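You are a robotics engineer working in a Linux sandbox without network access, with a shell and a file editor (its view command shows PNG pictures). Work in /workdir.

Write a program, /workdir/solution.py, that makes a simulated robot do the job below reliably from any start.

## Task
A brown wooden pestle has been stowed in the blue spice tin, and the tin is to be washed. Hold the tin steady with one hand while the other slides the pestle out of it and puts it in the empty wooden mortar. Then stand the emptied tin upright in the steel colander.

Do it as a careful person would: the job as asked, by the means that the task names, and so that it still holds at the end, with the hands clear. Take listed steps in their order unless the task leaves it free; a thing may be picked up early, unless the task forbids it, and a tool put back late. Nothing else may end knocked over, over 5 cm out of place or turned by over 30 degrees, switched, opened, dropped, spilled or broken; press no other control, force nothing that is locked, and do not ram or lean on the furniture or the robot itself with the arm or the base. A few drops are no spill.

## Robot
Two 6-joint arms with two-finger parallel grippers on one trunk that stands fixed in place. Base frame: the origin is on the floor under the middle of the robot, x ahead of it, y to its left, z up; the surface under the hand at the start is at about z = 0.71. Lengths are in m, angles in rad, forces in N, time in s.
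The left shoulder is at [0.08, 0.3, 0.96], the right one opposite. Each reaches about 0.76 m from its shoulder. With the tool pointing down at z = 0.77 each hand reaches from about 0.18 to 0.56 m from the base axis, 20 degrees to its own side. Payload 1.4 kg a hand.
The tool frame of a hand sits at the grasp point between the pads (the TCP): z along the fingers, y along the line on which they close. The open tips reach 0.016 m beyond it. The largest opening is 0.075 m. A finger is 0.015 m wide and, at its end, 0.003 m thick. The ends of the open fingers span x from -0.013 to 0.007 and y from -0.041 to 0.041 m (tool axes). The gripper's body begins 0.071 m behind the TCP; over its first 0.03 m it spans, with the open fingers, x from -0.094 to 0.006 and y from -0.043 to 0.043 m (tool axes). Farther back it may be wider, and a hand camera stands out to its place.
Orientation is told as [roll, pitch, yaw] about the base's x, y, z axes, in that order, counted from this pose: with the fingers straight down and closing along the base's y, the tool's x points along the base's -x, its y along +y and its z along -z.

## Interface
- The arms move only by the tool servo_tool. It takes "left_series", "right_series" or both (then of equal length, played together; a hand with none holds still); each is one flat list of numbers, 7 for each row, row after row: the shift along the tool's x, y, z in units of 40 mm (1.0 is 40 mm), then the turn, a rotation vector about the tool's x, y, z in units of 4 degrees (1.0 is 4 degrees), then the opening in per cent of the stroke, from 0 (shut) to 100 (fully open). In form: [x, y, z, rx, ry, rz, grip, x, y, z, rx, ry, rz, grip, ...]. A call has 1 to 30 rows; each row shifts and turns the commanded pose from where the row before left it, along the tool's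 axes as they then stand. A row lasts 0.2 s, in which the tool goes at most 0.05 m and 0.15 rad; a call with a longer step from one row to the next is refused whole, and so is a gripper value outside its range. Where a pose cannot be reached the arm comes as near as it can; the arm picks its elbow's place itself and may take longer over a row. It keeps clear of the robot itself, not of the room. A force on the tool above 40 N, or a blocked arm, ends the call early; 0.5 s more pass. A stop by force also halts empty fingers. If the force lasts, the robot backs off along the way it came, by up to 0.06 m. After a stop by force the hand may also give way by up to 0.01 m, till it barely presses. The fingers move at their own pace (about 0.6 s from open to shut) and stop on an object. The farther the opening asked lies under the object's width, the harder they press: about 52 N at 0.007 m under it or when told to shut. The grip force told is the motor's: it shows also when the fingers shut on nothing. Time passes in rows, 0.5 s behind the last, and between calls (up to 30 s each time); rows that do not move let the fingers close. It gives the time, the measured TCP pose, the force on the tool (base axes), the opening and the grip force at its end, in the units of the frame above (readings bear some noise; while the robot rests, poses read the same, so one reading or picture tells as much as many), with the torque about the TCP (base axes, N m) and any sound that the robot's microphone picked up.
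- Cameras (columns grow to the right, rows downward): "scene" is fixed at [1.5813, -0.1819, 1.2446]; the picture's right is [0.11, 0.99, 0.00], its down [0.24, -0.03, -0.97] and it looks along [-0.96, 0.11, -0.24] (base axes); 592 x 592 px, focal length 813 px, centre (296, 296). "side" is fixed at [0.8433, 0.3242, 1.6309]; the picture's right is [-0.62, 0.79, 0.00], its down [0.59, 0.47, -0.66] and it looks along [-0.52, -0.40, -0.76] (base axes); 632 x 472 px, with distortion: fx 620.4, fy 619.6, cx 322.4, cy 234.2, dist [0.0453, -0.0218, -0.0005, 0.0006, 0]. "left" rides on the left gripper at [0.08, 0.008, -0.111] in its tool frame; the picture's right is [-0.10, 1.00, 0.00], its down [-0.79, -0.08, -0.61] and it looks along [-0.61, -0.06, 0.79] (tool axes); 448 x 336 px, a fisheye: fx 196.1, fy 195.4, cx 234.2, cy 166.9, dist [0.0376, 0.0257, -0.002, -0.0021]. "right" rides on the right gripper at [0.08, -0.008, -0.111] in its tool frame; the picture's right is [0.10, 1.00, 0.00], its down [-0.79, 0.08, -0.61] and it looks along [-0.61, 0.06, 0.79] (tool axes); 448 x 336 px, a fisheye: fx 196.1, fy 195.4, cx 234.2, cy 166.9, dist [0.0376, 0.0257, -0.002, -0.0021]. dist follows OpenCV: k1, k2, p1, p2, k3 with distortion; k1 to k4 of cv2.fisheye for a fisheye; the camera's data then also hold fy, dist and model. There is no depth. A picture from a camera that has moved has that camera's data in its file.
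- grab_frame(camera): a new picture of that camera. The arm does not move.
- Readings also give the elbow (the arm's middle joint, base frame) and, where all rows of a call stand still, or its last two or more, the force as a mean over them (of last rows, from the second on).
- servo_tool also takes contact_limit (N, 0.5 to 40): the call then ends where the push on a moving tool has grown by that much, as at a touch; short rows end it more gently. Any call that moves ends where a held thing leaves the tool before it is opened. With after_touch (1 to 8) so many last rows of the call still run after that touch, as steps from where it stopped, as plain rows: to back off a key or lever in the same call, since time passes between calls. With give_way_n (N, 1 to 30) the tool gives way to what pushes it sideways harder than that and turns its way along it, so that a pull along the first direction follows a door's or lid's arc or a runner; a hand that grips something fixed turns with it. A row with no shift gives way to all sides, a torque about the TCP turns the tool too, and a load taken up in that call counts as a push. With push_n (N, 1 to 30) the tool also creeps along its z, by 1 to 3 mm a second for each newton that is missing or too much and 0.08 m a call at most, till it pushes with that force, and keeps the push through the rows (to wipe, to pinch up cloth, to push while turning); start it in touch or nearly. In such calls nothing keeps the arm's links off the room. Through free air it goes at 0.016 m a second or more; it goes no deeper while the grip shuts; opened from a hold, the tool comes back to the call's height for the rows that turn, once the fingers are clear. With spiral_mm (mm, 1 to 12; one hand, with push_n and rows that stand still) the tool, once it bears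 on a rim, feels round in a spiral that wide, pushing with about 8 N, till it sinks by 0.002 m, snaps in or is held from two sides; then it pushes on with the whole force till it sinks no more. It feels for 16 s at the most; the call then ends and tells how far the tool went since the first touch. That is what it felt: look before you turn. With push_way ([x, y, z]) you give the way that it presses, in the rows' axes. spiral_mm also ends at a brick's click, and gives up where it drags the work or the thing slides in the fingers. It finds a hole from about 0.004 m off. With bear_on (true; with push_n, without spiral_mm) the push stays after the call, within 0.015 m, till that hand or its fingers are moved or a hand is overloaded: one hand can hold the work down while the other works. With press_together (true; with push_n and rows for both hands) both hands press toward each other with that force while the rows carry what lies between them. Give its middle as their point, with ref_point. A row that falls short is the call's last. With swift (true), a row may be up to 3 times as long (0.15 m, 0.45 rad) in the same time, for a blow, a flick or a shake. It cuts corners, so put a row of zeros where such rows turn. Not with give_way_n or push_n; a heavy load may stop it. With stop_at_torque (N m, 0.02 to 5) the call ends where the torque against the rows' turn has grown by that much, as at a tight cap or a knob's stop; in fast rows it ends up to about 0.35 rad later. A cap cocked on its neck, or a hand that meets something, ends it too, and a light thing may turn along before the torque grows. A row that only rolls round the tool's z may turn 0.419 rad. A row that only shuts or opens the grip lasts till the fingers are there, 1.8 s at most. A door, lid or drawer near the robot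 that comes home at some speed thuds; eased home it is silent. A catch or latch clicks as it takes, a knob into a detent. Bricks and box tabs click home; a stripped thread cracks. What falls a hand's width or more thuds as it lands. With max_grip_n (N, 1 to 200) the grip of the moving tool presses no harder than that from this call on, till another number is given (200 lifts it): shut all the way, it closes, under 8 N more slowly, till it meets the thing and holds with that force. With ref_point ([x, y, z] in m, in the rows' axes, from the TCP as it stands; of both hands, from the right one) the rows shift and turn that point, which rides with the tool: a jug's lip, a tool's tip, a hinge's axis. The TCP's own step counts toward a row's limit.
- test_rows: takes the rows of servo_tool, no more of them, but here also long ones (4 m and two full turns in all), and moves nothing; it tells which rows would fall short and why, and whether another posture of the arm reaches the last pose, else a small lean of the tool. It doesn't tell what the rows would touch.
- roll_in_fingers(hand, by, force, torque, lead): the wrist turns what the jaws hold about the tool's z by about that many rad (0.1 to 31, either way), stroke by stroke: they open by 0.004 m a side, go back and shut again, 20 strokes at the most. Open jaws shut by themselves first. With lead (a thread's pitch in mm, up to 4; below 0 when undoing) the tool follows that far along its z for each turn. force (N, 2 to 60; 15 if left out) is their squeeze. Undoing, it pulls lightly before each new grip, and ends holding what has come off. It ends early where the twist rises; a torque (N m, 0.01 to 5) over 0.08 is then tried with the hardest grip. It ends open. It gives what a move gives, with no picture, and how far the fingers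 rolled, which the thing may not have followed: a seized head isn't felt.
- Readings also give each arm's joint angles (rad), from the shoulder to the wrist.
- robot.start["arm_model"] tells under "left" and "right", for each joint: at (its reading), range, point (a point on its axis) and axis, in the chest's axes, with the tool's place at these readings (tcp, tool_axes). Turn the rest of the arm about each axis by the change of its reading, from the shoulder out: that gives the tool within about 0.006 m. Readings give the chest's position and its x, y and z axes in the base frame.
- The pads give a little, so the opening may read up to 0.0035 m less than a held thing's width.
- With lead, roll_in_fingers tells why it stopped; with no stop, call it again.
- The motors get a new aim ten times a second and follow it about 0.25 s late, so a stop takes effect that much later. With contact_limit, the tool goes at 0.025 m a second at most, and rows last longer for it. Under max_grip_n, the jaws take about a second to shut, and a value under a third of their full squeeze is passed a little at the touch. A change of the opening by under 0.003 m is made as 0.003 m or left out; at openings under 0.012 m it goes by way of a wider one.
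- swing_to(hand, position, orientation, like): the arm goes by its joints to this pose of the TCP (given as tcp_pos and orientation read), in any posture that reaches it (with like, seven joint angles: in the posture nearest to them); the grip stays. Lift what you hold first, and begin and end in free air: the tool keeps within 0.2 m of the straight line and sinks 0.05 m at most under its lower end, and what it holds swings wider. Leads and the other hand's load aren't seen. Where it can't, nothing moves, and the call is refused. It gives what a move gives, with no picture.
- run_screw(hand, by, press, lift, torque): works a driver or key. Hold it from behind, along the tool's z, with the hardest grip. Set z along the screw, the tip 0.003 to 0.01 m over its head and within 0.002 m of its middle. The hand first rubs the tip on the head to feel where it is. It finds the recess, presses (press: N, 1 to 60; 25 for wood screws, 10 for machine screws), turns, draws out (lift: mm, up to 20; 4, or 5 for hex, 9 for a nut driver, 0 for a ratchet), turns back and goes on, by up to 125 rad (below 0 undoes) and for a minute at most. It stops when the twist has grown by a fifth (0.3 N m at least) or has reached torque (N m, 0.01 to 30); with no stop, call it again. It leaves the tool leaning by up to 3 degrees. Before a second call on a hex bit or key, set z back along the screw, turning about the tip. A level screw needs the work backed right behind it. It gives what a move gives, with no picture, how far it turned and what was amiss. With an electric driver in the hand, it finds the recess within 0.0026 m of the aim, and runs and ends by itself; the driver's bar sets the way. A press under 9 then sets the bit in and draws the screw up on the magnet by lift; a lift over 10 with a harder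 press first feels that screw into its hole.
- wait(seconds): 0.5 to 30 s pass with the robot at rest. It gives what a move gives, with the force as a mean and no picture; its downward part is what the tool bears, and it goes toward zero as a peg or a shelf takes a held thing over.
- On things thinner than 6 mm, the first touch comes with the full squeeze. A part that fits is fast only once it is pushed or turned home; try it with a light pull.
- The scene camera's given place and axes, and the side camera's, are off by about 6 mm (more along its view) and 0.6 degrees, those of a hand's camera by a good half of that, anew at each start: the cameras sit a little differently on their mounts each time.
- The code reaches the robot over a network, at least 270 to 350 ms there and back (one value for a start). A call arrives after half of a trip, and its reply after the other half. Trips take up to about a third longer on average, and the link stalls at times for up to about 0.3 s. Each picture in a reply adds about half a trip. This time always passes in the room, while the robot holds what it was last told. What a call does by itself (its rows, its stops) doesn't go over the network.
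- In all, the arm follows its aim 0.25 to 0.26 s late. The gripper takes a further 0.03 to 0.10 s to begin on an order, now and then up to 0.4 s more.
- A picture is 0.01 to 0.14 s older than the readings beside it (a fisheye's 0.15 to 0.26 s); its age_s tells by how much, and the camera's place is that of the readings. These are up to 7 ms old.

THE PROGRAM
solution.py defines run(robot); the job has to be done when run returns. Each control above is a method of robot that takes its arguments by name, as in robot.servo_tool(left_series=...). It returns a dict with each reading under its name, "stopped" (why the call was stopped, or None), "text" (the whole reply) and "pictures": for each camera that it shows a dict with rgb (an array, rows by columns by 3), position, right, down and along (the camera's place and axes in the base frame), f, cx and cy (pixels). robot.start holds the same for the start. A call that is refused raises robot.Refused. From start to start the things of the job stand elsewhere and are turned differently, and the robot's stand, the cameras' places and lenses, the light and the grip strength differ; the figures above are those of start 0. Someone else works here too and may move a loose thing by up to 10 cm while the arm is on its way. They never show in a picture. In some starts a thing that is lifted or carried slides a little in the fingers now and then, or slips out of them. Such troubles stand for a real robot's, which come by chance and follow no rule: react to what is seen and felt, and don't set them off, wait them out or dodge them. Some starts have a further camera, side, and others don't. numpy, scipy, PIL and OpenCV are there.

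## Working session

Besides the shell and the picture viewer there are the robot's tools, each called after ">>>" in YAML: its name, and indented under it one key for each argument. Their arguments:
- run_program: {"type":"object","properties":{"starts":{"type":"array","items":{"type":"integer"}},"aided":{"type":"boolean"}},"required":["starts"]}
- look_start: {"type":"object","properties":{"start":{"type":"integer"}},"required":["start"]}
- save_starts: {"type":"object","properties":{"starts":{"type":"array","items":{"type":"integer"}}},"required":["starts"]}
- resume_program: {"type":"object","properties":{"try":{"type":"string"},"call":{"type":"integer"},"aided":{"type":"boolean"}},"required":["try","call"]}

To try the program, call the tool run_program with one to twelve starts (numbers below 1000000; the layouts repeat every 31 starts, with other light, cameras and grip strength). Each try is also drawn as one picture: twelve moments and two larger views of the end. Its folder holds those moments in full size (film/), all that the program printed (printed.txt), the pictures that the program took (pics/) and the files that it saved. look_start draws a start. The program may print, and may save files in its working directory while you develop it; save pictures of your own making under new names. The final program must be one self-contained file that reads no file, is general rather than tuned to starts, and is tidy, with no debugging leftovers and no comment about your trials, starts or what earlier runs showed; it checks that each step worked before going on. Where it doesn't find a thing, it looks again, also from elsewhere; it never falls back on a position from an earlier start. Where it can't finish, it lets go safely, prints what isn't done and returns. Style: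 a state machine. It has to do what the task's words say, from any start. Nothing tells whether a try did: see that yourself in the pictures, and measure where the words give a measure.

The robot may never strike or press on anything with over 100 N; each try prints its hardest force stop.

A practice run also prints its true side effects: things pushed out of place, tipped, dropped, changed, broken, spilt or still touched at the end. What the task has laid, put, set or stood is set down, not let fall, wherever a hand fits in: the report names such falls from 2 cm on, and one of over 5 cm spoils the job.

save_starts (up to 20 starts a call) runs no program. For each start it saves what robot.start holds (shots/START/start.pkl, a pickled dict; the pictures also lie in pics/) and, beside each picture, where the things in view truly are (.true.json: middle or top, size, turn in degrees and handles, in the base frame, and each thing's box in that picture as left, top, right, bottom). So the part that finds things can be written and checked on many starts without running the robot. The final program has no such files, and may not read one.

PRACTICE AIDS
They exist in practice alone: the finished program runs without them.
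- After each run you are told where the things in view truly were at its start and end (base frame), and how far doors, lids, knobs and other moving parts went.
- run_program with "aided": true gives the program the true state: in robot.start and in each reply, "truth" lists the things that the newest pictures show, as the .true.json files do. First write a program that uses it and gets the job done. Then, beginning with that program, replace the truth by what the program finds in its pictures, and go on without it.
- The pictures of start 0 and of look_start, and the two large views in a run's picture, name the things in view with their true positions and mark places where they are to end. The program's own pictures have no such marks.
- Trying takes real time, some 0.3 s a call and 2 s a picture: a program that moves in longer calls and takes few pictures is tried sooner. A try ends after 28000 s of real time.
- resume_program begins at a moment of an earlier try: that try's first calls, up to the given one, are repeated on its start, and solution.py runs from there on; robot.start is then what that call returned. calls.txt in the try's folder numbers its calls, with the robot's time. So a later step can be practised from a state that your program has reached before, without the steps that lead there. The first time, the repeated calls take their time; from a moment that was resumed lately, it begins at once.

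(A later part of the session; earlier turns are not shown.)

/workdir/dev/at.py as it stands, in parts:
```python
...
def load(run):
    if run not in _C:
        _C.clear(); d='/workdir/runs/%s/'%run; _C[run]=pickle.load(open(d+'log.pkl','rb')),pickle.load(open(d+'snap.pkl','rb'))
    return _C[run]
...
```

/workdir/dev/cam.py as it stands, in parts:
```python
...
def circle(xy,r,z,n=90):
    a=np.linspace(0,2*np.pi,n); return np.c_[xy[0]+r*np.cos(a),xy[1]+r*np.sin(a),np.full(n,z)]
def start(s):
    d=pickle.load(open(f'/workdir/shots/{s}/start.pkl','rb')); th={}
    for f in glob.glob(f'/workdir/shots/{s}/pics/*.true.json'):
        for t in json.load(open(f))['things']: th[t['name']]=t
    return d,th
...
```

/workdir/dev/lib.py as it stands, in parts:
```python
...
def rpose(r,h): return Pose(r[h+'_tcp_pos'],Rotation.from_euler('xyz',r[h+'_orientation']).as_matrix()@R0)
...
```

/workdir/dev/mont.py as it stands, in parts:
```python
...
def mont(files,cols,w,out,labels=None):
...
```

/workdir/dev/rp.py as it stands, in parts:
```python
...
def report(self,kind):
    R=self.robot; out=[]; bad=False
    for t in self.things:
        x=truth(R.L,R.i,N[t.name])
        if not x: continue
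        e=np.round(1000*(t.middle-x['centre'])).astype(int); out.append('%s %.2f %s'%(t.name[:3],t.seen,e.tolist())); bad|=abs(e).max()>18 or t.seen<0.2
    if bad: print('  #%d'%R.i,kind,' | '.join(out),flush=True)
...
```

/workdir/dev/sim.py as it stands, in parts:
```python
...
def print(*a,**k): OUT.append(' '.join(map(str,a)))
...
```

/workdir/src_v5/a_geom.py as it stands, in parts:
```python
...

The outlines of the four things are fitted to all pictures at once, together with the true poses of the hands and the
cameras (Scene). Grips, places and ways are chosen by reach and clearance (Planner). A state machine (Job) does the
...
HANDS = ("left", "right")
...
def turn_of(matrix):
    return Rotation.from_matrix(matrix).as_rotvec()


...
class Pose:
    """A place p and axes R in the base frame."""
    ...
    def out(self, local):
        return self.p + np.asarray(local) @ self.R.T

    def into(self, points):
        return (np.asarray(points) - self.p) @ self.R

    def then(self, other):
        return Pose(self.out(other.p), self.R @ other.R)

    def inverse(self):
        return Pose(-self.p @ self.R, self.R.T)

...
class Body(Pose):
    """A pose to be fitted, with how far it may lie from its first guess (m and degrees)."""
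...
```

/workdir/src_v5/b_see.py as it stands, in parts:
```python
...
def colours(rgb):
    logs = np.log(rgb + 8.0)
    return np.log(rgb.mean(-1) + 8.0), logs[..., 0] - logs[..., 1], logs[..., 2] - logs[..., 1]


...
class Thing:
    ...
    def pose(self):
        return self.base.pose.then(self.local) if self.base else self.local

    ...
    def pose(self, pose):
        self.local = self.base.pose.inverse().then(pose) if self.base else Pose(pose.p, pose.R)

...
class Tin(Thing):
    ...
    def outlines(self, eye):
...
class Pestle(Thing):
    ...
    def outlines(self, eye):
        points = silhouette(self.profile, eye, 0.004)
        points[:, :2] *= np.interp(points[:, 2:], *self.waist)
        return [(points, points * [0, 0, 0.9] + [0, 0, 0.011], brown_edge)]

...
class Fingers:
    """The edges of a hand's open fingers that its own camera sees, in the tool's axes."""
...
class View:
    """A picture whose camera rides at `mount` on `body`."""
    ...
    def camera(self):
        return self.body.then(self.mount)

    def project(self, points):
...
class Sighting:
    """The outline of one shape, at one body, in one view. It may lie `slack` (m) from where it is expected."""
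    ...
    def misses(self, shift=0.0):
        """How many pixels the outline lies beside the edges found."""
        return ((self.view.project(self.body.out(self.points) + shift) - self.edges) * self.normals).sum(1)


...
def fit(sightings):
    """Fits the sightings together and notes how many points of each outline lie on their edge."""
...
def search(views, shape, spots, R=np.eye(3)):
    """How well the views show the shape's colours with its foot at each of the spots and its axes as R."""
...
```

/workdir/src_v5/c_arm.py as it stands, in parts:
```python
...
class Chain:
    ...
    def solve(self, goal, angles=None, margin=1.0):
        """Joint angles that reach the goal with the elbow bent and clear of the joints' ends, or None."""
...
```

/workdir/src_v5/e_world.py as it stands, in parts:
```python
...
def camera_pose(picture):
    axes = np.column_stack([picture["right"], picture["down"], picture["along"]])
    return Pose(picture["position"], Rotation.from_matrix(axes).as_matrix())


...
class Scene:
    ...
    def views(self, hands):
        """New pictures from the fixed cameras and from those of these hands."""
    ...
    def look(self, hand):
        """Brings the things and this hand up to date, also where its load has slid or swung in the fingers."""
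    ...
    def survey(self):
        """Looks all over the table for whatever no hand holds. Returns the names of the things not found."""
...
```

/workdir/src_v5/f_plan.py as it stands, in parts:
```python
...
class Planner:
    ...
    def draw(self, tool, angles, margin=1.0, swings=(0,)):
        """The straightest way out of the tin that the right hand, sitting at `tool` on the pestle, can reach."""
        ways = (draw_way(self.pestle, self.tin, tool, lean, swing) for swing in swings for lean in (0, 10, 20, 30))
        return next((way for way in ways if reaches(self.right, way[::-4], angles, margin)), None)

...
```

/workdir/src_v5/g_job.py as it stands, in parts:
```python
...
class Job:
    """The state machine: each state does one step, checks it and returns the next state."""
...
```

```bash
cd /workdir; cp dev/final_candidate_2.py solution.py; cut -c1-260 runs/029_start440/trace.txt | head -50
```

```text
STATE survey #0 cpu 0
  #4 look mor 0.62 e[5, 1, 1] | col 0.45 e[2, -9, -2] | tin 0.44 e[7, 1, 0] t0/0 | pes 0.54 e[7, 2, 0] t0/0 l[6, 8, -1][3.0, 0.8, 2.4] r[13, 2, -6][-0.4, -1.6, 1.7]
  #4 look mor 0.62 e[5, 1, 1] | col 0.49 e[2, -8, -2] | tin 0.44 e[7, 1, 0] t0/0 | pes 0.51 e[7, 2, 0] t0/0 l[9, -4, -10][3.3, 0.8, 2.9] r[13, 2, -6][-0.4, -1.6, 1.7]
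STATE hold_tin #4 cpu 2
  #5 r n9 at [ 0.301 -0.321  1.052] miss [-1.8 -1.4 -1.3] [ 0.2 -0.6 -0.1] F [3.1, 1.0, 3.7] w 0.0751 
 take tin left h 0.09 az 5 pitch 14 cost 1.04
  #7 l n27 at [ 0.493 -0.095  0.941] miss [ 1.9  1.7 -1. ] [-0.1  0.1  0.1] F [-3.4, 2.3, 2.4] w 0.0751 
  #10 look mor 0.60 e[5, 2, 1] | col 0.42 e[2, -8, -2] | tin 0.44 e[7, 1, 0] t0/0 | pes 0.56 e[8, 1, 0] t0/0 l[23, 4, 5][-0.2, 1.6, 0.2]
  #11 l n9 at [ 0.495 -0.099  0.874] miss [-1.1 -2.4  0. ] [0.5 0.2 0.4] F [-2.5, 4.5, 1.4] w 0.0751 
  #14 look mor 0.61 e[6, 1, 1] | col 0.38 e[3, -8, -2] | tin 0.52 e[7, 1, 0] t0/0 | pes 0.58 e[8, 2, 0] t0/0 l[22, 8, 8][-1.4, 1.6, 0.3]
  #15 l n7 at [ 0.496 -0.095  0.813] miss [-0.1  1.1  1.2] [ 0.   0.1 -0.3] F [-3.5, 5.3, 4.7] w 0.0751 
  #18 look mor 0.59 e[5, 1, 1] | col 0.38 e[3, -8, -2] | tin 0.51 e[7, 1, 0] t0/0 | pes 0.53 e[8, 2, 0] t0/0 l[19, 7, 7][-0.8, -0.2, 1.7]
  #19 l n3 at [ 0.519 -0.093  0.809] miss [-1.8  0.6  0.3] [-0.4 -0.5 -0.2] F [-2.2, 1.9, 0.7] w 0.0751 
  #22 look mor 0.59 e[6, 2, 1] | col 0.38 e[3, -8, -2] | tin 0.49 e[7, 1, 0] t0/0 | pes 0.37 e[8, 2, 0] t0/0 l[17, 4, 6][-0.8, -0.3, 1.6]
  #23 l n3 at [ 0.543 -0.093  0.801] miss [-0.1 -0.6 -0. ] [ 0.1 -0.3 -0.2] F [0.4, 0.4, -0.6] w 0.0751 
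  #26 look mor 0.62 e[6, 1, 1] | col 0.39 e[3, -8, -2] | tin 0.47 e[7, 1, 0] t0/0 | pes 0.43 e[8, 2, 0] t0/0 l[16, 4, -3][-0.7, -0.4, 1.0]
  #27 l n1 at [ 0.542 -0.091  0.793] miss [8.5 1.5 0.3] [-0.2  1.   0.9] F [-2.5, 1.1, -2.4] w 0.0751 
  #30 look mor 0.62 e[6, 1, 1] | col 0.39 e[3, -8, -2] | tin 0.48 e[7, 1, 0] t0/0 | pes 0.45 e[9, 2, 0] t0/0 l[17, 3, -2][-0.8, -0.5, 0.7]
  #31 l n1 at [ 0.545 -0.093  0.803] miss [-2.2 -1.1  0.3] [ 0.1 -0.1 -0.4] F [5.8, -5.9, -4.2] w 0.0751 
  #34 look mor 0.61 e[6, 1, 1] | col 0.39 e[3, -8, -2] | tin 0.46 e[7, 1, 0] t0/0 | pes 0.42 e[9, 2, 0] t0/0 l[16, 4, -3][-0.6, -0.4, 0.7]
  #38 look mor 0.61 e[6, 1, 1] | col 0.39 e[3, -8, -2] | tin 0.45 e[7, 1, 0] t0/0 | pes 0.48 e[10, 2, 0] t0/0 l[16, 4, -3][-0.7, -0.5, 0.7]
 took 0.0681 50.3
STATE grip_pestle #38 cpu 12
 take pestle right h 0.204 az 50 pitch 45 cost 0.68
  #40 r n14 at [ 0.531 -0.117  0.987] miss [ 2.  -0.2  1.9] [-0.3  0.5  0.4] F [6.3, 0.0, 1.4] w 0.0651 
  #43 look mor 0.66 e[6, 1, 1] | col 0.42 e[3, -8, -2] | tin 0.35 e[7, 1, 0] t0/0 | pes 0.54 e[9, 2, 0] t0/0 r[13, 7, 2][-2.2, -0.3, 1.5]
  #44 r n5 at [ 0.531 -0.117  0.949] miss [0.6 0.1 0.6] [ 0.  -0.1  0.1] F [9.0, 2.5, 0.8] w 0.0651 
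  #47 look mor 0.64 e[6, 1, 1] | col 0.42 e[3, -8, -2] | tin 0.37 e[7, 1, 0] t0/0 | pes 0.56 e[9, 2, 0] t0/0 r[11, 8, 4][-2.2, -0.1, 1.3]
  #48 r n3 at [ 0.537 -0.104  0.928] miss [5.2 3.8 1.2] [-0.3  0.8  0.3] F [-6.1, -2.3, -0.2] w 0.0651 
  #51 look mor 0.65 e[6, 1, 1] | col 0.41 e[3, -8, -2] | tin 0.36 e[7, 1, 0] t0/0 | pes 0.51 e[9, 3, 0] t0/0 r[11, 5, 4][-2.1, -0.4, 1.2]
  #52 r n3 at [ 0.556 -0.09   0.916] miss [-2.6 -2.3 -0. ] [ 0.5 -0.1  0. ] F [-6.2, -3.1, -0.4] w 0.0651 
  #55 look mor 0.64 e[6, 1, 1] | col 0.37 e[3, -8, -2] | tin 0.36 e[7, 1, 0] t0/0 | pes 0.54 e[9, 3, 0] t0/0 r[10, 5, 2][-2.5, -0.6, 1.2]
  #59 look mor 0.67 e[6, 1, 1] | col 0.37 e[3, -8, -2] | tin 0.36 e[7, 1, 0] t0/0 | pes 0.40 e[9, 1, 0] t0/1 r[10, 5, 2][-2.5, -0.5, 1.2]
 took 0.0411 50.0
STATE draw_pestle #59 cpu 15
  #60 r n19 at [ 0.55  -0.093  1.092] miss [13.3  0.1  6. ] [-0.5  2.2  1. ] F [-6.1, -2.6, -5.8] w 0.0411 
  #63 look mor 0.65 e[6, 2, 1] | col 0.50 e[3, -8, -2] | tin 0.34 e[7, 1, 0] t0/0 | pes 0.80 e[6, 1, 1] t3/2 ih[5, 5, 203] r[9, 7, 5][-2.6, -0.3, 0.6]
  #63 look mor 0.65 e[6, 2, 1] | col 0.53 e[3, -7, -2] | tin 0.34 e[7, 1, 0] t0/0 | pes 0.71 e[6, 1, -5] t3/2 ih[4, 4, 203] r[8, 5, -1][-1.9, -0.8, 0.8]
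  #63 look mor 0.65 e[6, 2, 1] | col 0.52 e[3, -8, -2] | tin 0.35 e[7, 1, 0] t0/0 | pes 0.46 e[4, 1, -57] t2/2 ih[1, 1, 257] r[6, 2, 1][-1.9, -0.8, 0.5]
  #64 r n2 at [ 0.553 -0.086  1.107] miss [0.6 1.5 1.3] [-0.4  0.7  0.4] F [-7.9, -2.3, -7.8] w 0.0411 
  #67 look mor 0.66 e[6, 2, 1] | col 0.49 e[3, -7, -2] | tin 0.34 e[6, 1, 0] t0/0 | pes 0.82 e[7, 1, 1] t1/1 ih[5, 6, 203] r[9, 7, 6][-2.7, -0.2, 0.7]
  #67 look mor 0.65 e[6, 2, 1] | col 0.50 e[3, -7, -2] | tin 0.34 e[6, 1, 0] t0/0 | pes 0.81 e[7, 1, 1] t1/1 ih[4, 5, 203] r[9, 7, 5][-2.6, -0.2, 0.6]
  #67 look mor 0.67 e[6, 2, 1] | col 0.53 e[3, -7, -2] | tin 0.34 e[6, 1, 0] t0/0 | pes 0.47 e[7, 1, -51] t1/1 ih[3, 3, 254] r[7, 4, 4][-2.4, -0.5, 0.6]
STATE place_pestle #67 cpu 16
 place pestle [0.018 0.015 0.031] az 40 lean -140 cost 0.07
  #68 r n30 at [ 0.446 -0.311  1.013] miss [ 6.5 -3.6  8. ] [-0.5 -2.2  1.5] F [-0.9, -1.8, 2.5] w 0.0411 
  #71 look mor 0.58 e[6, 2, 1] | col 0.42 e[3, -8, -2] | tin 0.31 e[6, 1, -1] t0/0 | pes 0.71 e[6, 3, -4] t40/40 ih[4, 5, 206] r[0, 1, 7][-2.6, -1.1, 0.8]
  #71 look mor 0.58 e[6, 2, 1] | col 0.41 e[3, -8, -2] | tin 0.31 e[6, 1, -1] t0/0 | pes 0.59 e[11, 8, -15] t40/40 ih[4, 5, 206] r[6, 6, -3][-2.9, -0.8, 0.8]
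  #71 look mor 0.58 e[6, 2, 1] | col 0.41 e[3, -8, -2] | tin 0.33 e[6, 1, -1] t0/0 | pes 0.44 e[38, 32, -57] t40/40 ih[12, 12, 268] r[11, 7, 8][-0.7, -1.7, 1.8]
  #72 r n2 at [ 0.435 -0.312  1.021] miss [1.1 2.4 0.5] [0.3 0.2 0.2] F [2.1, -2.0, -5.5] w 0.0411 
```

```bash
cd /workdir/dev; cat lib.py | head -40; cat > re440.py <<'E'
from lib import *
import json,sys
from PIL import Image
D='/workdir/runs/028_start440/pics/'
L=pickle.load(open('/workdir/runs/029_start440/log.pkl','rb')); start=dict(L[0][2])
def pic(n):
    d=json.load(open(D+n+'.json')); d['rgb']=np.array(Image.open(D+n+'.png').convert('RGB')); return d
start['pictures']={c:pic('000_'+c) for c in start['pictures']}
class R:
    Refused=Exception
    def __init__(s): s.start=start; s.q={}
    def grab_frame(s,camera): return {'pictures':{camera:pic(s.q[camera])}}
r=R(); job=Job(r); sc=job.scene; h=job.left
nom=h.reading.inverse().then(camera_pose(start['pictures']['left']))
def setl(n):
    h.reading=camera_pose(pic(n)).then(nom.inverse()); h.angles=h.chain.solve(h.reading,h.angles,0.0)
def rep(tag):
    print(tag,' '.join('%s %.2f %s'%(t.name[:3],t.seen,np.round(1000*t.pose.p).astype(int)) for t in sc.things),'err',np.round(1000*h.error.p),np.round(np.degrees(turn_of(h.error.R)),1),'tin in hand',np.round(1000*h.pose.into(sc.tin.pose.out([0,0,0.09]))))
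r.q=dict(scene='001_scene',side='002_side',left='003_left',right='004_right'); sc.survey(); rep('survey')
ro=job.right; ro.reading=ro.park; ro.angles=ro.chain.solve(ro.park)
for n in (11,15,19,23,27):
    r.q=dict(scene='%03d_scene'%n,side='%03d_side'%(n+1),left='%03d_left'%(n+2)); setl(r.q['left']); sc.look(h); rep(n); print('   reading',np.round(h.reading.p,4))
E
python re440.py
```

```text
import glob,sys
sys.path.insert(0,'/workdir/dev')
for f in sorted(glob.glob(__import__('os').environ.get('SRC','/workdir/src')+'/[a-y]_*.py')): exec(compile(open(f).read(),f,'exec'))
from cam import start; from mont import mont
import pickle,time
R0=np.diag([-1.,1,-1])
def rpose(r,h): return Pose(r[h+'_tcp_pos'],Rotation.from_euler('xyz',r[h+'_orientation']).as_matrix()@R0)
def cpose(c): return Pose(c['position'],Rotation.from_matrix(np.column_stack([c['right'],c['down'],c['along']])).as_matrix())
def draw(view,sights,k=2,box=None):
    im=cv2.resize(view.lens['rgb'][...,::-1],None,fx=k,fy=k,interpolation=cv2.INTER_CUBIC)
    if view.screen is not None:
        m=cv2.resize((view.screen<5).astype(np.uint8),None,fx=k,fy=k,interpolation=cv2.INTER_NEAREST)
        cv2.drawContours(im,cv2.findContours(m,cv2.RETR_LIST,cv2.CHAIN_APPROX_SIMPLE)[0],-1,(255,0,255),1)
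    for s in sights:
        if s.view is not view or not s.count: continue
        for p in view.project(s.body.out(s.points)): cv2.circle(im,tuple(((p+.5)*k-.5).astype(int).tolist()),1,(0,255,0),-1)
        for p,w in zip(s.edges,s.weights):
            if w>0.3: cv2.circle(im,tuple(((p+.5)*k-.5).astype(int).tolist()),1,(0,255,255),-1)
    if box is not None: im=im[box[1]*k:box[3]*k,box[0]*k:box[2]*k]
    return im
survey mor 0.62 [ 511 -251  710] col 0.49 [454 207 710] tin 0.44 [547 -92 710] pes 0.54 [547 -91 714] err [  8.  -4. -11.] [3.2 0.8 2.9] tin in hand [-122. -401.   48.]
11 mor 0.60 [ 511 -250  710] col 0.41 [454 207 710] tin 0.45 [547 -92 710] pes 0.55 [547 -91 714] err [22.  4.  3.] [-0.5  2.  -0.5] tin in hand [139.   4.  80.]
   reading [ 0.4852 -0.0871  0.9523]
15 mor 0.61 [ 511 -251  710] col 0.38 [454 207 710] tin 0.52 [547 -92 710] pes 0.62 [548 -91 714] err [22.  7.  6.] [-1.2  2.  -0.5] tin in hand [63. -0. 68.]
   reading [ 0.4739 -0.0948  0.8713]
19 mor 0.58 [ 511 -250  710] col 0.39 [455 207 710] tin 0.52 [547 -91 710] pes 0.49 [547 -91 714] err [19.  6.  5.] [-0.7  0.5  1.3] tin in hand [-0. -1. 57.]
   reading [ 0.4721 -0.0951  0.8069]
23 mor 0.59 [ 511 -250  710] col 0.39 [455 207 710] tin 0.51 [547 -92 710] pes 0.38 [548 -91 714] err [18.  3.  4.] [-0.8  0.   0.9] tin in hand [ 6.  1. 33.]
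   reading [ 0.4992 -0.0943  0.809 ]
27 mor 0.62 [ 511 -251  710] col 0.40 [455 207 710] tin 0.46 [548 -92 710] pes 0.46 [549 -91 714] err [16.  2.  4.] [-1.  -0.2  1. ] tin in hand [8. 0. 8.]
   reading [ 0.5248 -0.0941  0.8055]
```

```bash
cd /workdir/dev; cat >> re440.py <<'E'
V=sc.views([h])
ims=[]
def over(v,box,k):
    im=cv2.resize(v.lens['rgb'][box[1]:box[3],box[0]:box[2],::-1],None,fx=k,fy=k,interpolation=cv2.INTER_CUBIC)
    im=(255*(im/255.)**0.6).astype(np.uint8)
    def dots(P,c):
        for p in v.project(P): cv2.circle(im,tuple(((p-box[:2]+.5)*k-.5).astype(int).tolist()),1,c,-1)
    for pts,_,_ in Fingers().outlines(None): dots(h.pose.out(pts),(0,255,0))
    for pts,_,_ in sc.tin.outlines(sc.tin.pose.into(v.camera.p)): dots(sc.tin.pose.out(pts),(0,255,255))
    return im
ims=[over(V['side'],(160,260,290,410),5),over(V['scene'],(220,330,340,470),5),over(V['left'],(120,0,340,260),3)]
mont(ims,3,650,'m440.png')
E
python re440.py >/dev/null
```

```text
(no output)
```

View /workdir/dev/m440.png

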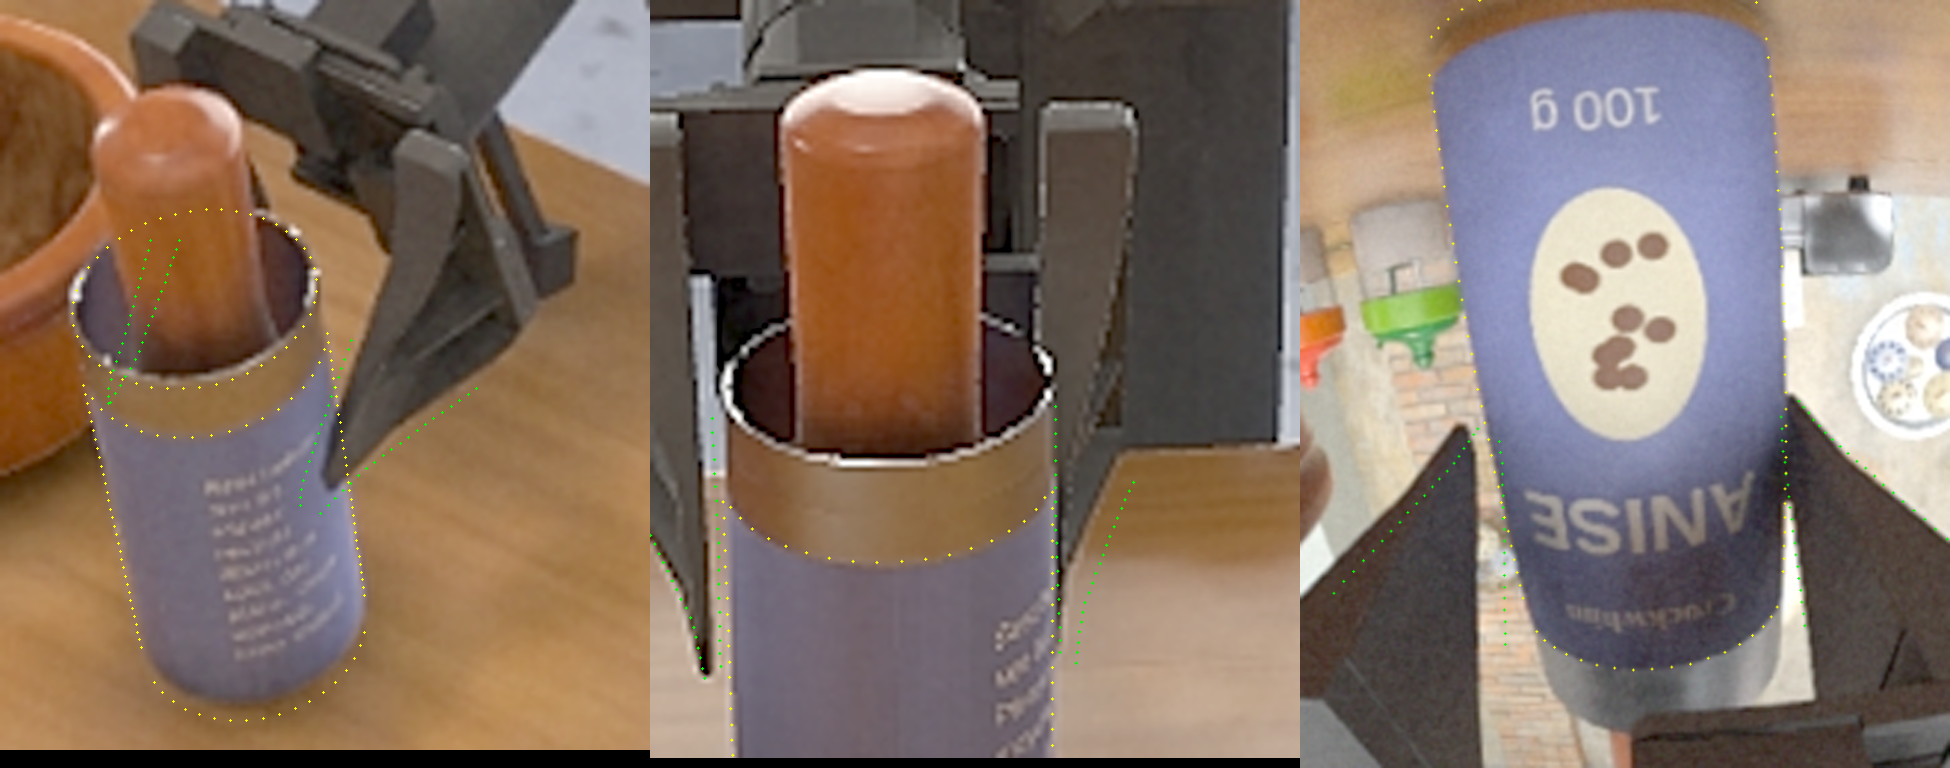

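```bash
cd /workdir/dev; cat > mounts.py <<'E'
from lib import *
import json,sys,re,os
from PIL import Image
def pic(D,n):
    d=json.load(open(D+n+'.json')); d['rgb']=np.array(Image.open(D+n+'.png').convert('RGB')); return d
def allstarts():
    out={}
    for D in sorted(glob.glob('/workdir/runs/*_start*/pics/')):
        if os.path.exists(D+'000_left.json'): out[int(re.search(r'start(\d+)',D).group(1))]=D
    return out
L=pickle.load(open('/workdir/runs/029_start440/log.pkl','rb'))[0][2]
NOM={h:rpose(L,h).inverse().then(camera_pose(L['pictures'][h])) for h in HANDS}
def old(p,h):
    origin=Pose(np.zeros(3)); m=Body(NOM[h],0.003,0.4)
    s=Sighting(View(p,m,origin),Fingers(),Body(origin,0,0),0.006); fit([s]); return m,s
def parts(s):
    ok=s.weights*(abs(s.misses())<1.5); P=s.points
    return [ok[((P[:,0]>0.004)==o)&(np.sign(P[:,1])==sd)].mean() for o in(False,True) for sd in(-1,1)]
if __name__=='__main__':
    rows=[]
    for n,D in allstarts().items():
        for h in HANDS:
            p=pic(D,'000_'+h); m,s=old(p,h)
            rows.append((s.support/s.count,n,h,np.round(1000*NOM[h].into(m.p),1),np.round(np.degrees(turn_of(NOM[h].R.T@m.R)),2),np.round(parts(s),2),p['f']))
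    rows.sort(key=lambda r:r[0]); print(len(rows))
    for r in rows[:30]+rows[len(rows)//2:len(rows)//2+5]+rows[-3:]: print('%.2f'%r[0],*r[1:])
    print('sd',np.std([r[3] for r in rows],0),np.std([r[4] for r in rows],0),'mean',np.mean([r[3] for r in rows],0))
    print([r for r in rows if r[1]==440])
E
python mounts.py
```

```text
240
0.00 206 left [0. 0. 0.] [ 0. -0. -0.] [0. 0. 0. 0.] 196.1
0.36 427 left [-1.4 -1.8 -1.6] [ 0.09 -0.06 -0.01] [0.38 0.43 0.38 0.25] 196.1
0.41 24 left [-1.6 -1.1 -0.9] [ 0.11 -0.06  0.04] [0.47 0.56 0.29 0.35] 196.1
0.51 443 right [-0.7  1.8  0.3] [-0.14 -0.05 -0.02] [0.   1.   0.04 1.  ] 196.1
0.51 430 left [-4.   2.9  3.1] [-0.03 -0.15  0.12] [1.   0.3  0.19 0.57] 196.1
0.51 440 left [0.  4.4 0.2] [-0.16  0.04  0.14] [0.   1.   0.11 0.95] 196.1
0.53 413 right [-0.4 -2.1 -3.1] [0.21 0.04 0.1 ] [0.05 0.03 1.   1.  ] 196.1
0.56 436 left [ 1.4 -1.2  0.6] [ 0.12  0.06 -0.11] [1.   0.22 0.02 1.  ] 196.1
0.57 421 left [ 0.9 -0.5  0.3] [0.01 0.08 0.06] [0.16 0.59 1.   0.49] 196.1
0.58 24 right [ 1.7  1.8 -1.3] [0.01 0.13 0.05] [0.44 0.03 0.85 0.96] 196.1
0.58 423 left [3.9 4.6 3. ] [-0.13  0.19  0.01] [0.24 0.98 1.   0.11] 196.1
0.58 441 left [ 0.5 -0.   5.5] [0.04 0.03 0.03] [0.37 0.94 0.92 0.11] 196.1
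0.58 317 left [ 0.8 -0.4  0.3] [0.03 0.05 0.09] [0.25 1.   0.95 0.14] 196.1
0.60 13 left [ 2.1 -2.5  1.6] [ 0.14  0.1  -0.06] [0.95 0.32 0.13 1.  ] 196.1
0.61 20 left [ 2.9  0.3 -5.6] [ 0.08  0.08 -0.01] [0.37 0.98 1.   0.11] 196.1
0.62 330 left [ 1.8 -2.1  3.3] [ 0.08  0.09 -0.01] [0.48 1.   0.89 0.12] 196.1
0.62 17 left [ 1.7  3.  -0.2] [ 0.01  0.02 -0.17] [0.92 0.65 0.28 0.65] 196.1
0.63 319 right [ 1.2 -0.7  2.5] [0.04 0.11 0.11] [0.21 0.27 1.   1.  ] 196.1
0.63 5 right [ 0.2  5.4 -1.9] [-0.13  0.07  0.19] [0.02 0.71 0.78 1.  ] 196.1
0.63 327 left [-1.1  1.9  1.8] [0.07 0.01 0.15] [0.85 0.45 0.57 0.66] 196.1
0.64 431 left [ 4.6 -0.9 -1.2] [ 0.07  0.19 -0.05] [0.2  1.   0.35 1.  ] 196.1
0.64 27 right [1.8 0.3 3.6] [-0.05  0.14  0.11] [0.59 0.2  1.   0.76] 196.1
0.65 7 left [-0.5 -0.4 -1.1] [ 0.03 -0.01  0.12] [0.38 1.   0.95 0.26] 196.1
0.65 423 right [-0.4  4.  -1.3] [-0.08 -0.04 -0.08] [0.16 0.44 0.96 1.  ] 196.1
0.65 420 left [0.8 1.4 4.1] [0.07 0.08 0.05] [0.92 0.75 0.34 0.62] 196.1
0.67 108 left [-0.4  3.3  2.5] [-0.06  0.06  0.2 ] [1.   0.56 0.61 0.55] 196.1
0.68 27 left [1.6 0.1 0.7] [ 0.07 -0.   -0.18] [1.   0.54 0.63 0.54] 196.1
0.68 416 left [-1.  -2.2  2.8] [ 0.21 -0.01 -0.01] [0.99 0.34 0.42 0.96] 196.1
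0.68 431 right [ 2.5  1.7 -1.8] [-0.05  0.14  0.09] [0.24 0.97 0.75 0.76] 196.1
0.69 211 right [ 1.9 -1.2 -2.2] [0.02 0.2  0.2 ] [0.27 0.46 1.   1.  ] 196.1
0.86 321 right [5.4 2.2 0.9] [-0.02  0.19 -0.13] [0.82 0.88 1.   0.72] 196.1
0.86 30 right [-0.4 -0.5 -2.5] [0.09 0.08 0.18] [0.7  0.71 1.   1.  ] 196.1
0.86 332 right [ 1.2 -0.5  2.7] [ 0.06  0.08 -0.  ] [1.   0.51 1.   0.91] 196.1
0.86 310 left [0.4 2.7 3.1] [-0.06  0.01 -0.07] [1.   1.   0.44 1.  ] 196.1
0.86 29 right [ 0.6 -0.6  3.7] [0.04 0.15 0.31] [0.7  0.87 1.   0.85] 196.1
1.00 412 left [2.  2.1 3. ] [0.03 0.13 0.08] [1. 1. 1. 1.] 196.1
1.00 435 left [-0.2 -0.9  2.4] [0.14 0.01 0.04] [1. 1. 1. 1.] 196.1
1.00 444 right [ 1.4 -2.4  2.3] [0.11 0.16 0.11] [1. 1. 1. 1.] 196.1
sd [1.91635432 1.96351615 3.23594997] [0.08201114 0.09335296 0.12307596] mean [0.74833333 0.98791667 0.69333333]
[(np.float32(0.5145482), 440, 'left', array([0. , 4.4, 0.2]), array([-0.16,  0.04,  0.14]), array([0.  , 1.  , 0.11, 0.95], dtype=float32), 196.1), (np.float32(0.8991585), 440, 'right', array([ 1.8, -0.5, -0.8]), array([ 0.05,  0.08, -0.04]), array([0.98, 0.9 , 1.  , 0.72], dtype=float32), 196.1)]
```

```bash
cd /workdir/dev; cat > mounts2.py <<'E'
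from mounts import *
A=allstarts(); ims=[];lab=[]
for n,h in [(206,'left'),(427,'left'),(24,'left'),(443,'right'),(430,'left'),(440,'left'),(413,'right'),(436,'left'),(421,'left'),(24,'right'),(423,'left'),(412,'left')]:
    p=pic(A[n],'000_'+h); m,s=old(p,h)
    ims.append(draw(s.view,[s],3,(110,115,360,250))); lab.append('%d %s %.2f'%(n,h,s.support/s.count))
mont(ims,3,660,'m1.png',lab)
E
python mounts2.py
```

```text
(no output)
```

View /workdir/dev/m1.png

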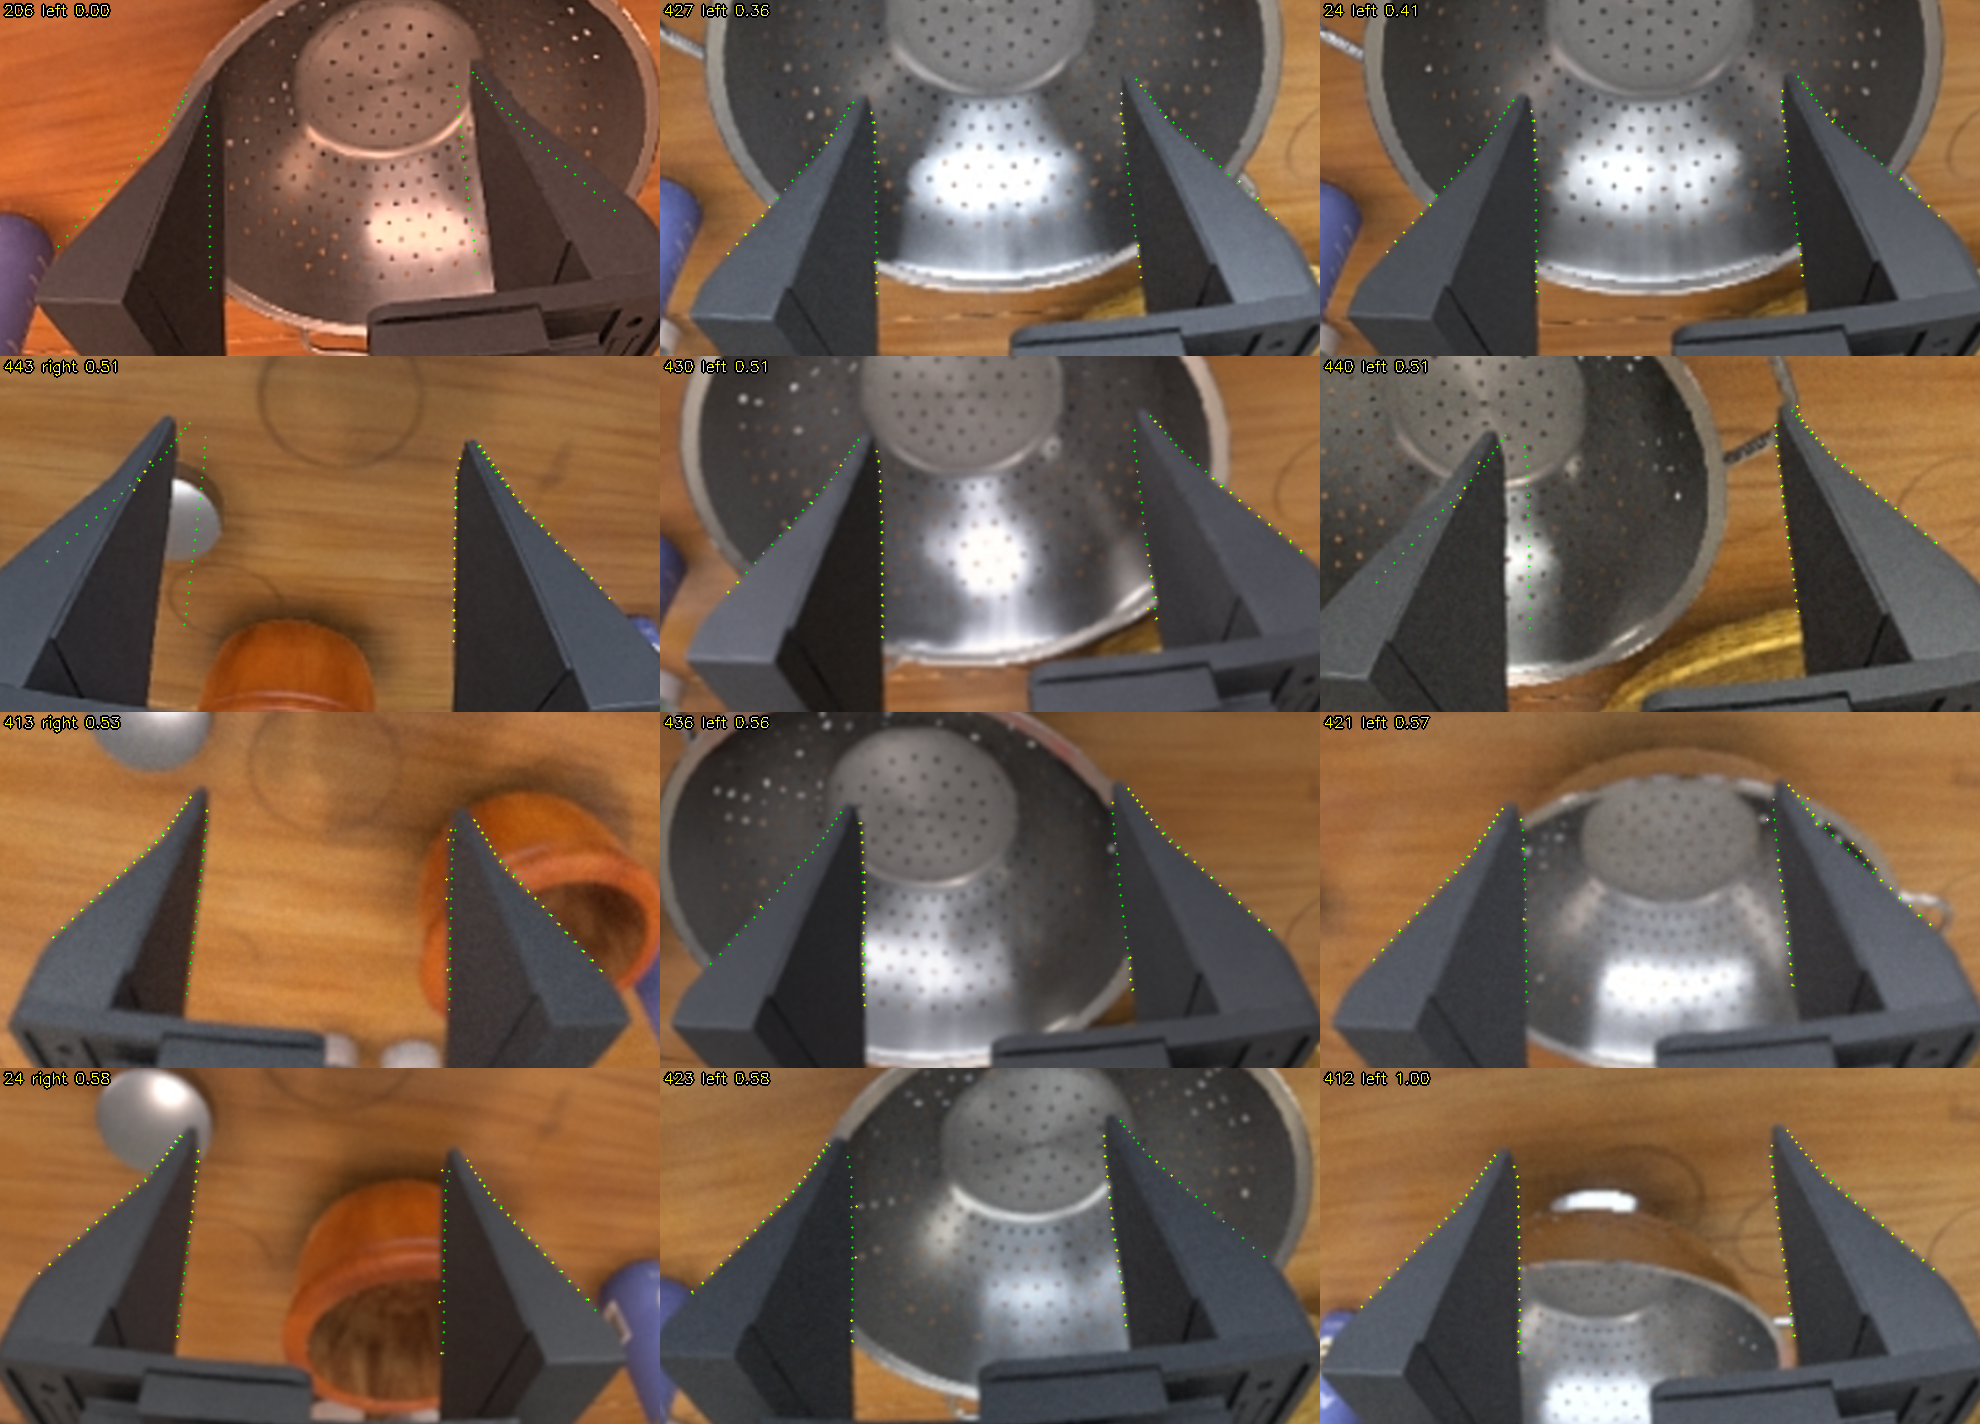

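```bash
cd /workdir/dev; cat > cast.py <<'E'
from mounts import *
A=allstarts(); rows=[]
def body(p):
    c=colours(p['rgb'][300:330,200:270].astype(np.float32)); return np.array([np.median(x) for x in c])
for n,D in A.items():
    for h in HANDS:
        fs=sorted(glob.glob(D+'*_%s.json'%h)); v=np.array([body(pic(D,os.path.basename(f)[:-5])) for f in fs[::3]])
        rows.append((n,h,v[0],np.median(v,0),v.std(0)))
a=np.array([r[2] for r in rows]); print('start',np.median(a,0),a.std(0)); b=np.array([r[3] for r in rows]); print('run',np.median(b,0),b.std(0),'within',np.mean([r[4] for r in rows],0))
rows.sort(key=lambda r:-np.hypot(*(r[2]-np.median(a,0))[1:]))
for r in rows[:15]: print(r[0],r[1],*[np.round(x,2) for x in r[2:]])
ims=[];lab=[]
for r in rows[:4]:
    D=A[r[0]]; fs=sorted(glob.glob(D+'*_%s.png'%r[1]))
    for f in (fs[0],fs[5],fs[-3],D+'000_scene.png'): ims.append(cv2.resize(cv2.imread(f),(448,336))); lab.append('%d %s'%(r[0],f[-13:]))
mont(ims,4,448,'m1.png',lab)
E
python cast.py
```

```text
start [ 4.5108595  -0.04000521  0.06577754] [0.13735174 0.03735312 0.03708576]
run [ 4.088047   -0.01257896  0.05608964] [0.17304014 0.04943832 0.04007757] within [0.27176088 0.05710233 0.03199924]
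206 left [ 4.5   0.26 -0.08] [ 4.25  0.28 -0.1 ] [0.26 0.1  0.08]
327 left [ 4.51  0.08 -0.04] [ 4.22  0.09 -0.03] [0.28 0.07 0.03]
310 left [ 4.57 -0.13  0.12] [ 4.25 -0.13  0.12] [0.32 0.07 0.03]
414 right [ 4.61  0.02 -0.02] [ 4.01  0.11 -0.05] [0.28 0.05 0.01]
438 right [ 4.5  -0.11  0.14] [ 4.09 -0.08  0.13] [0.27 0.06 0.02]
340 right [ 4.55 -0.12  0.13] [ 4.04 -0.07  0.11] [0.26 0.05 0.02]
28 right [ 4.45  0.   -0.02] [ 4.1   0.04 -0.04] [0.26 0.03 0.01]
17 right [ 4.62 -0.02 -0.03] [ 4.31  0.01 -0.03] [0.16 0.02 0.01]
321 left [ 4.65  0.02 -0.01] [ 4.34  0.02 -0.01] [0.36 0.07 0.06]
19 left [4.39 0.03 0.  ] [4.21 0.03 0.  ] [0.41 0.06 0.02]
336 left [ 4.37 -0.11  0.13] [ 3.98 -0.09  0.12] [0.4  0.09 0.05]
313 right [ 4.55 -0.1   0.13] [ 4.05 -0.05  0.12] [0.21 0.03 0.02]
25 left [ 4.6   0.01 -0.01] [4.33 0.01 0.01] [0.2  0.05 0.03]
432 right [ 4.36 -0.11  0.12] [ 4.03 -0.09  0.12] [0.22 0.09 0.04]
319 left [ 4.66  0.01 -0.01] [ 4.11  0.05 -0.02] [0.31 0.07 0.04]
```

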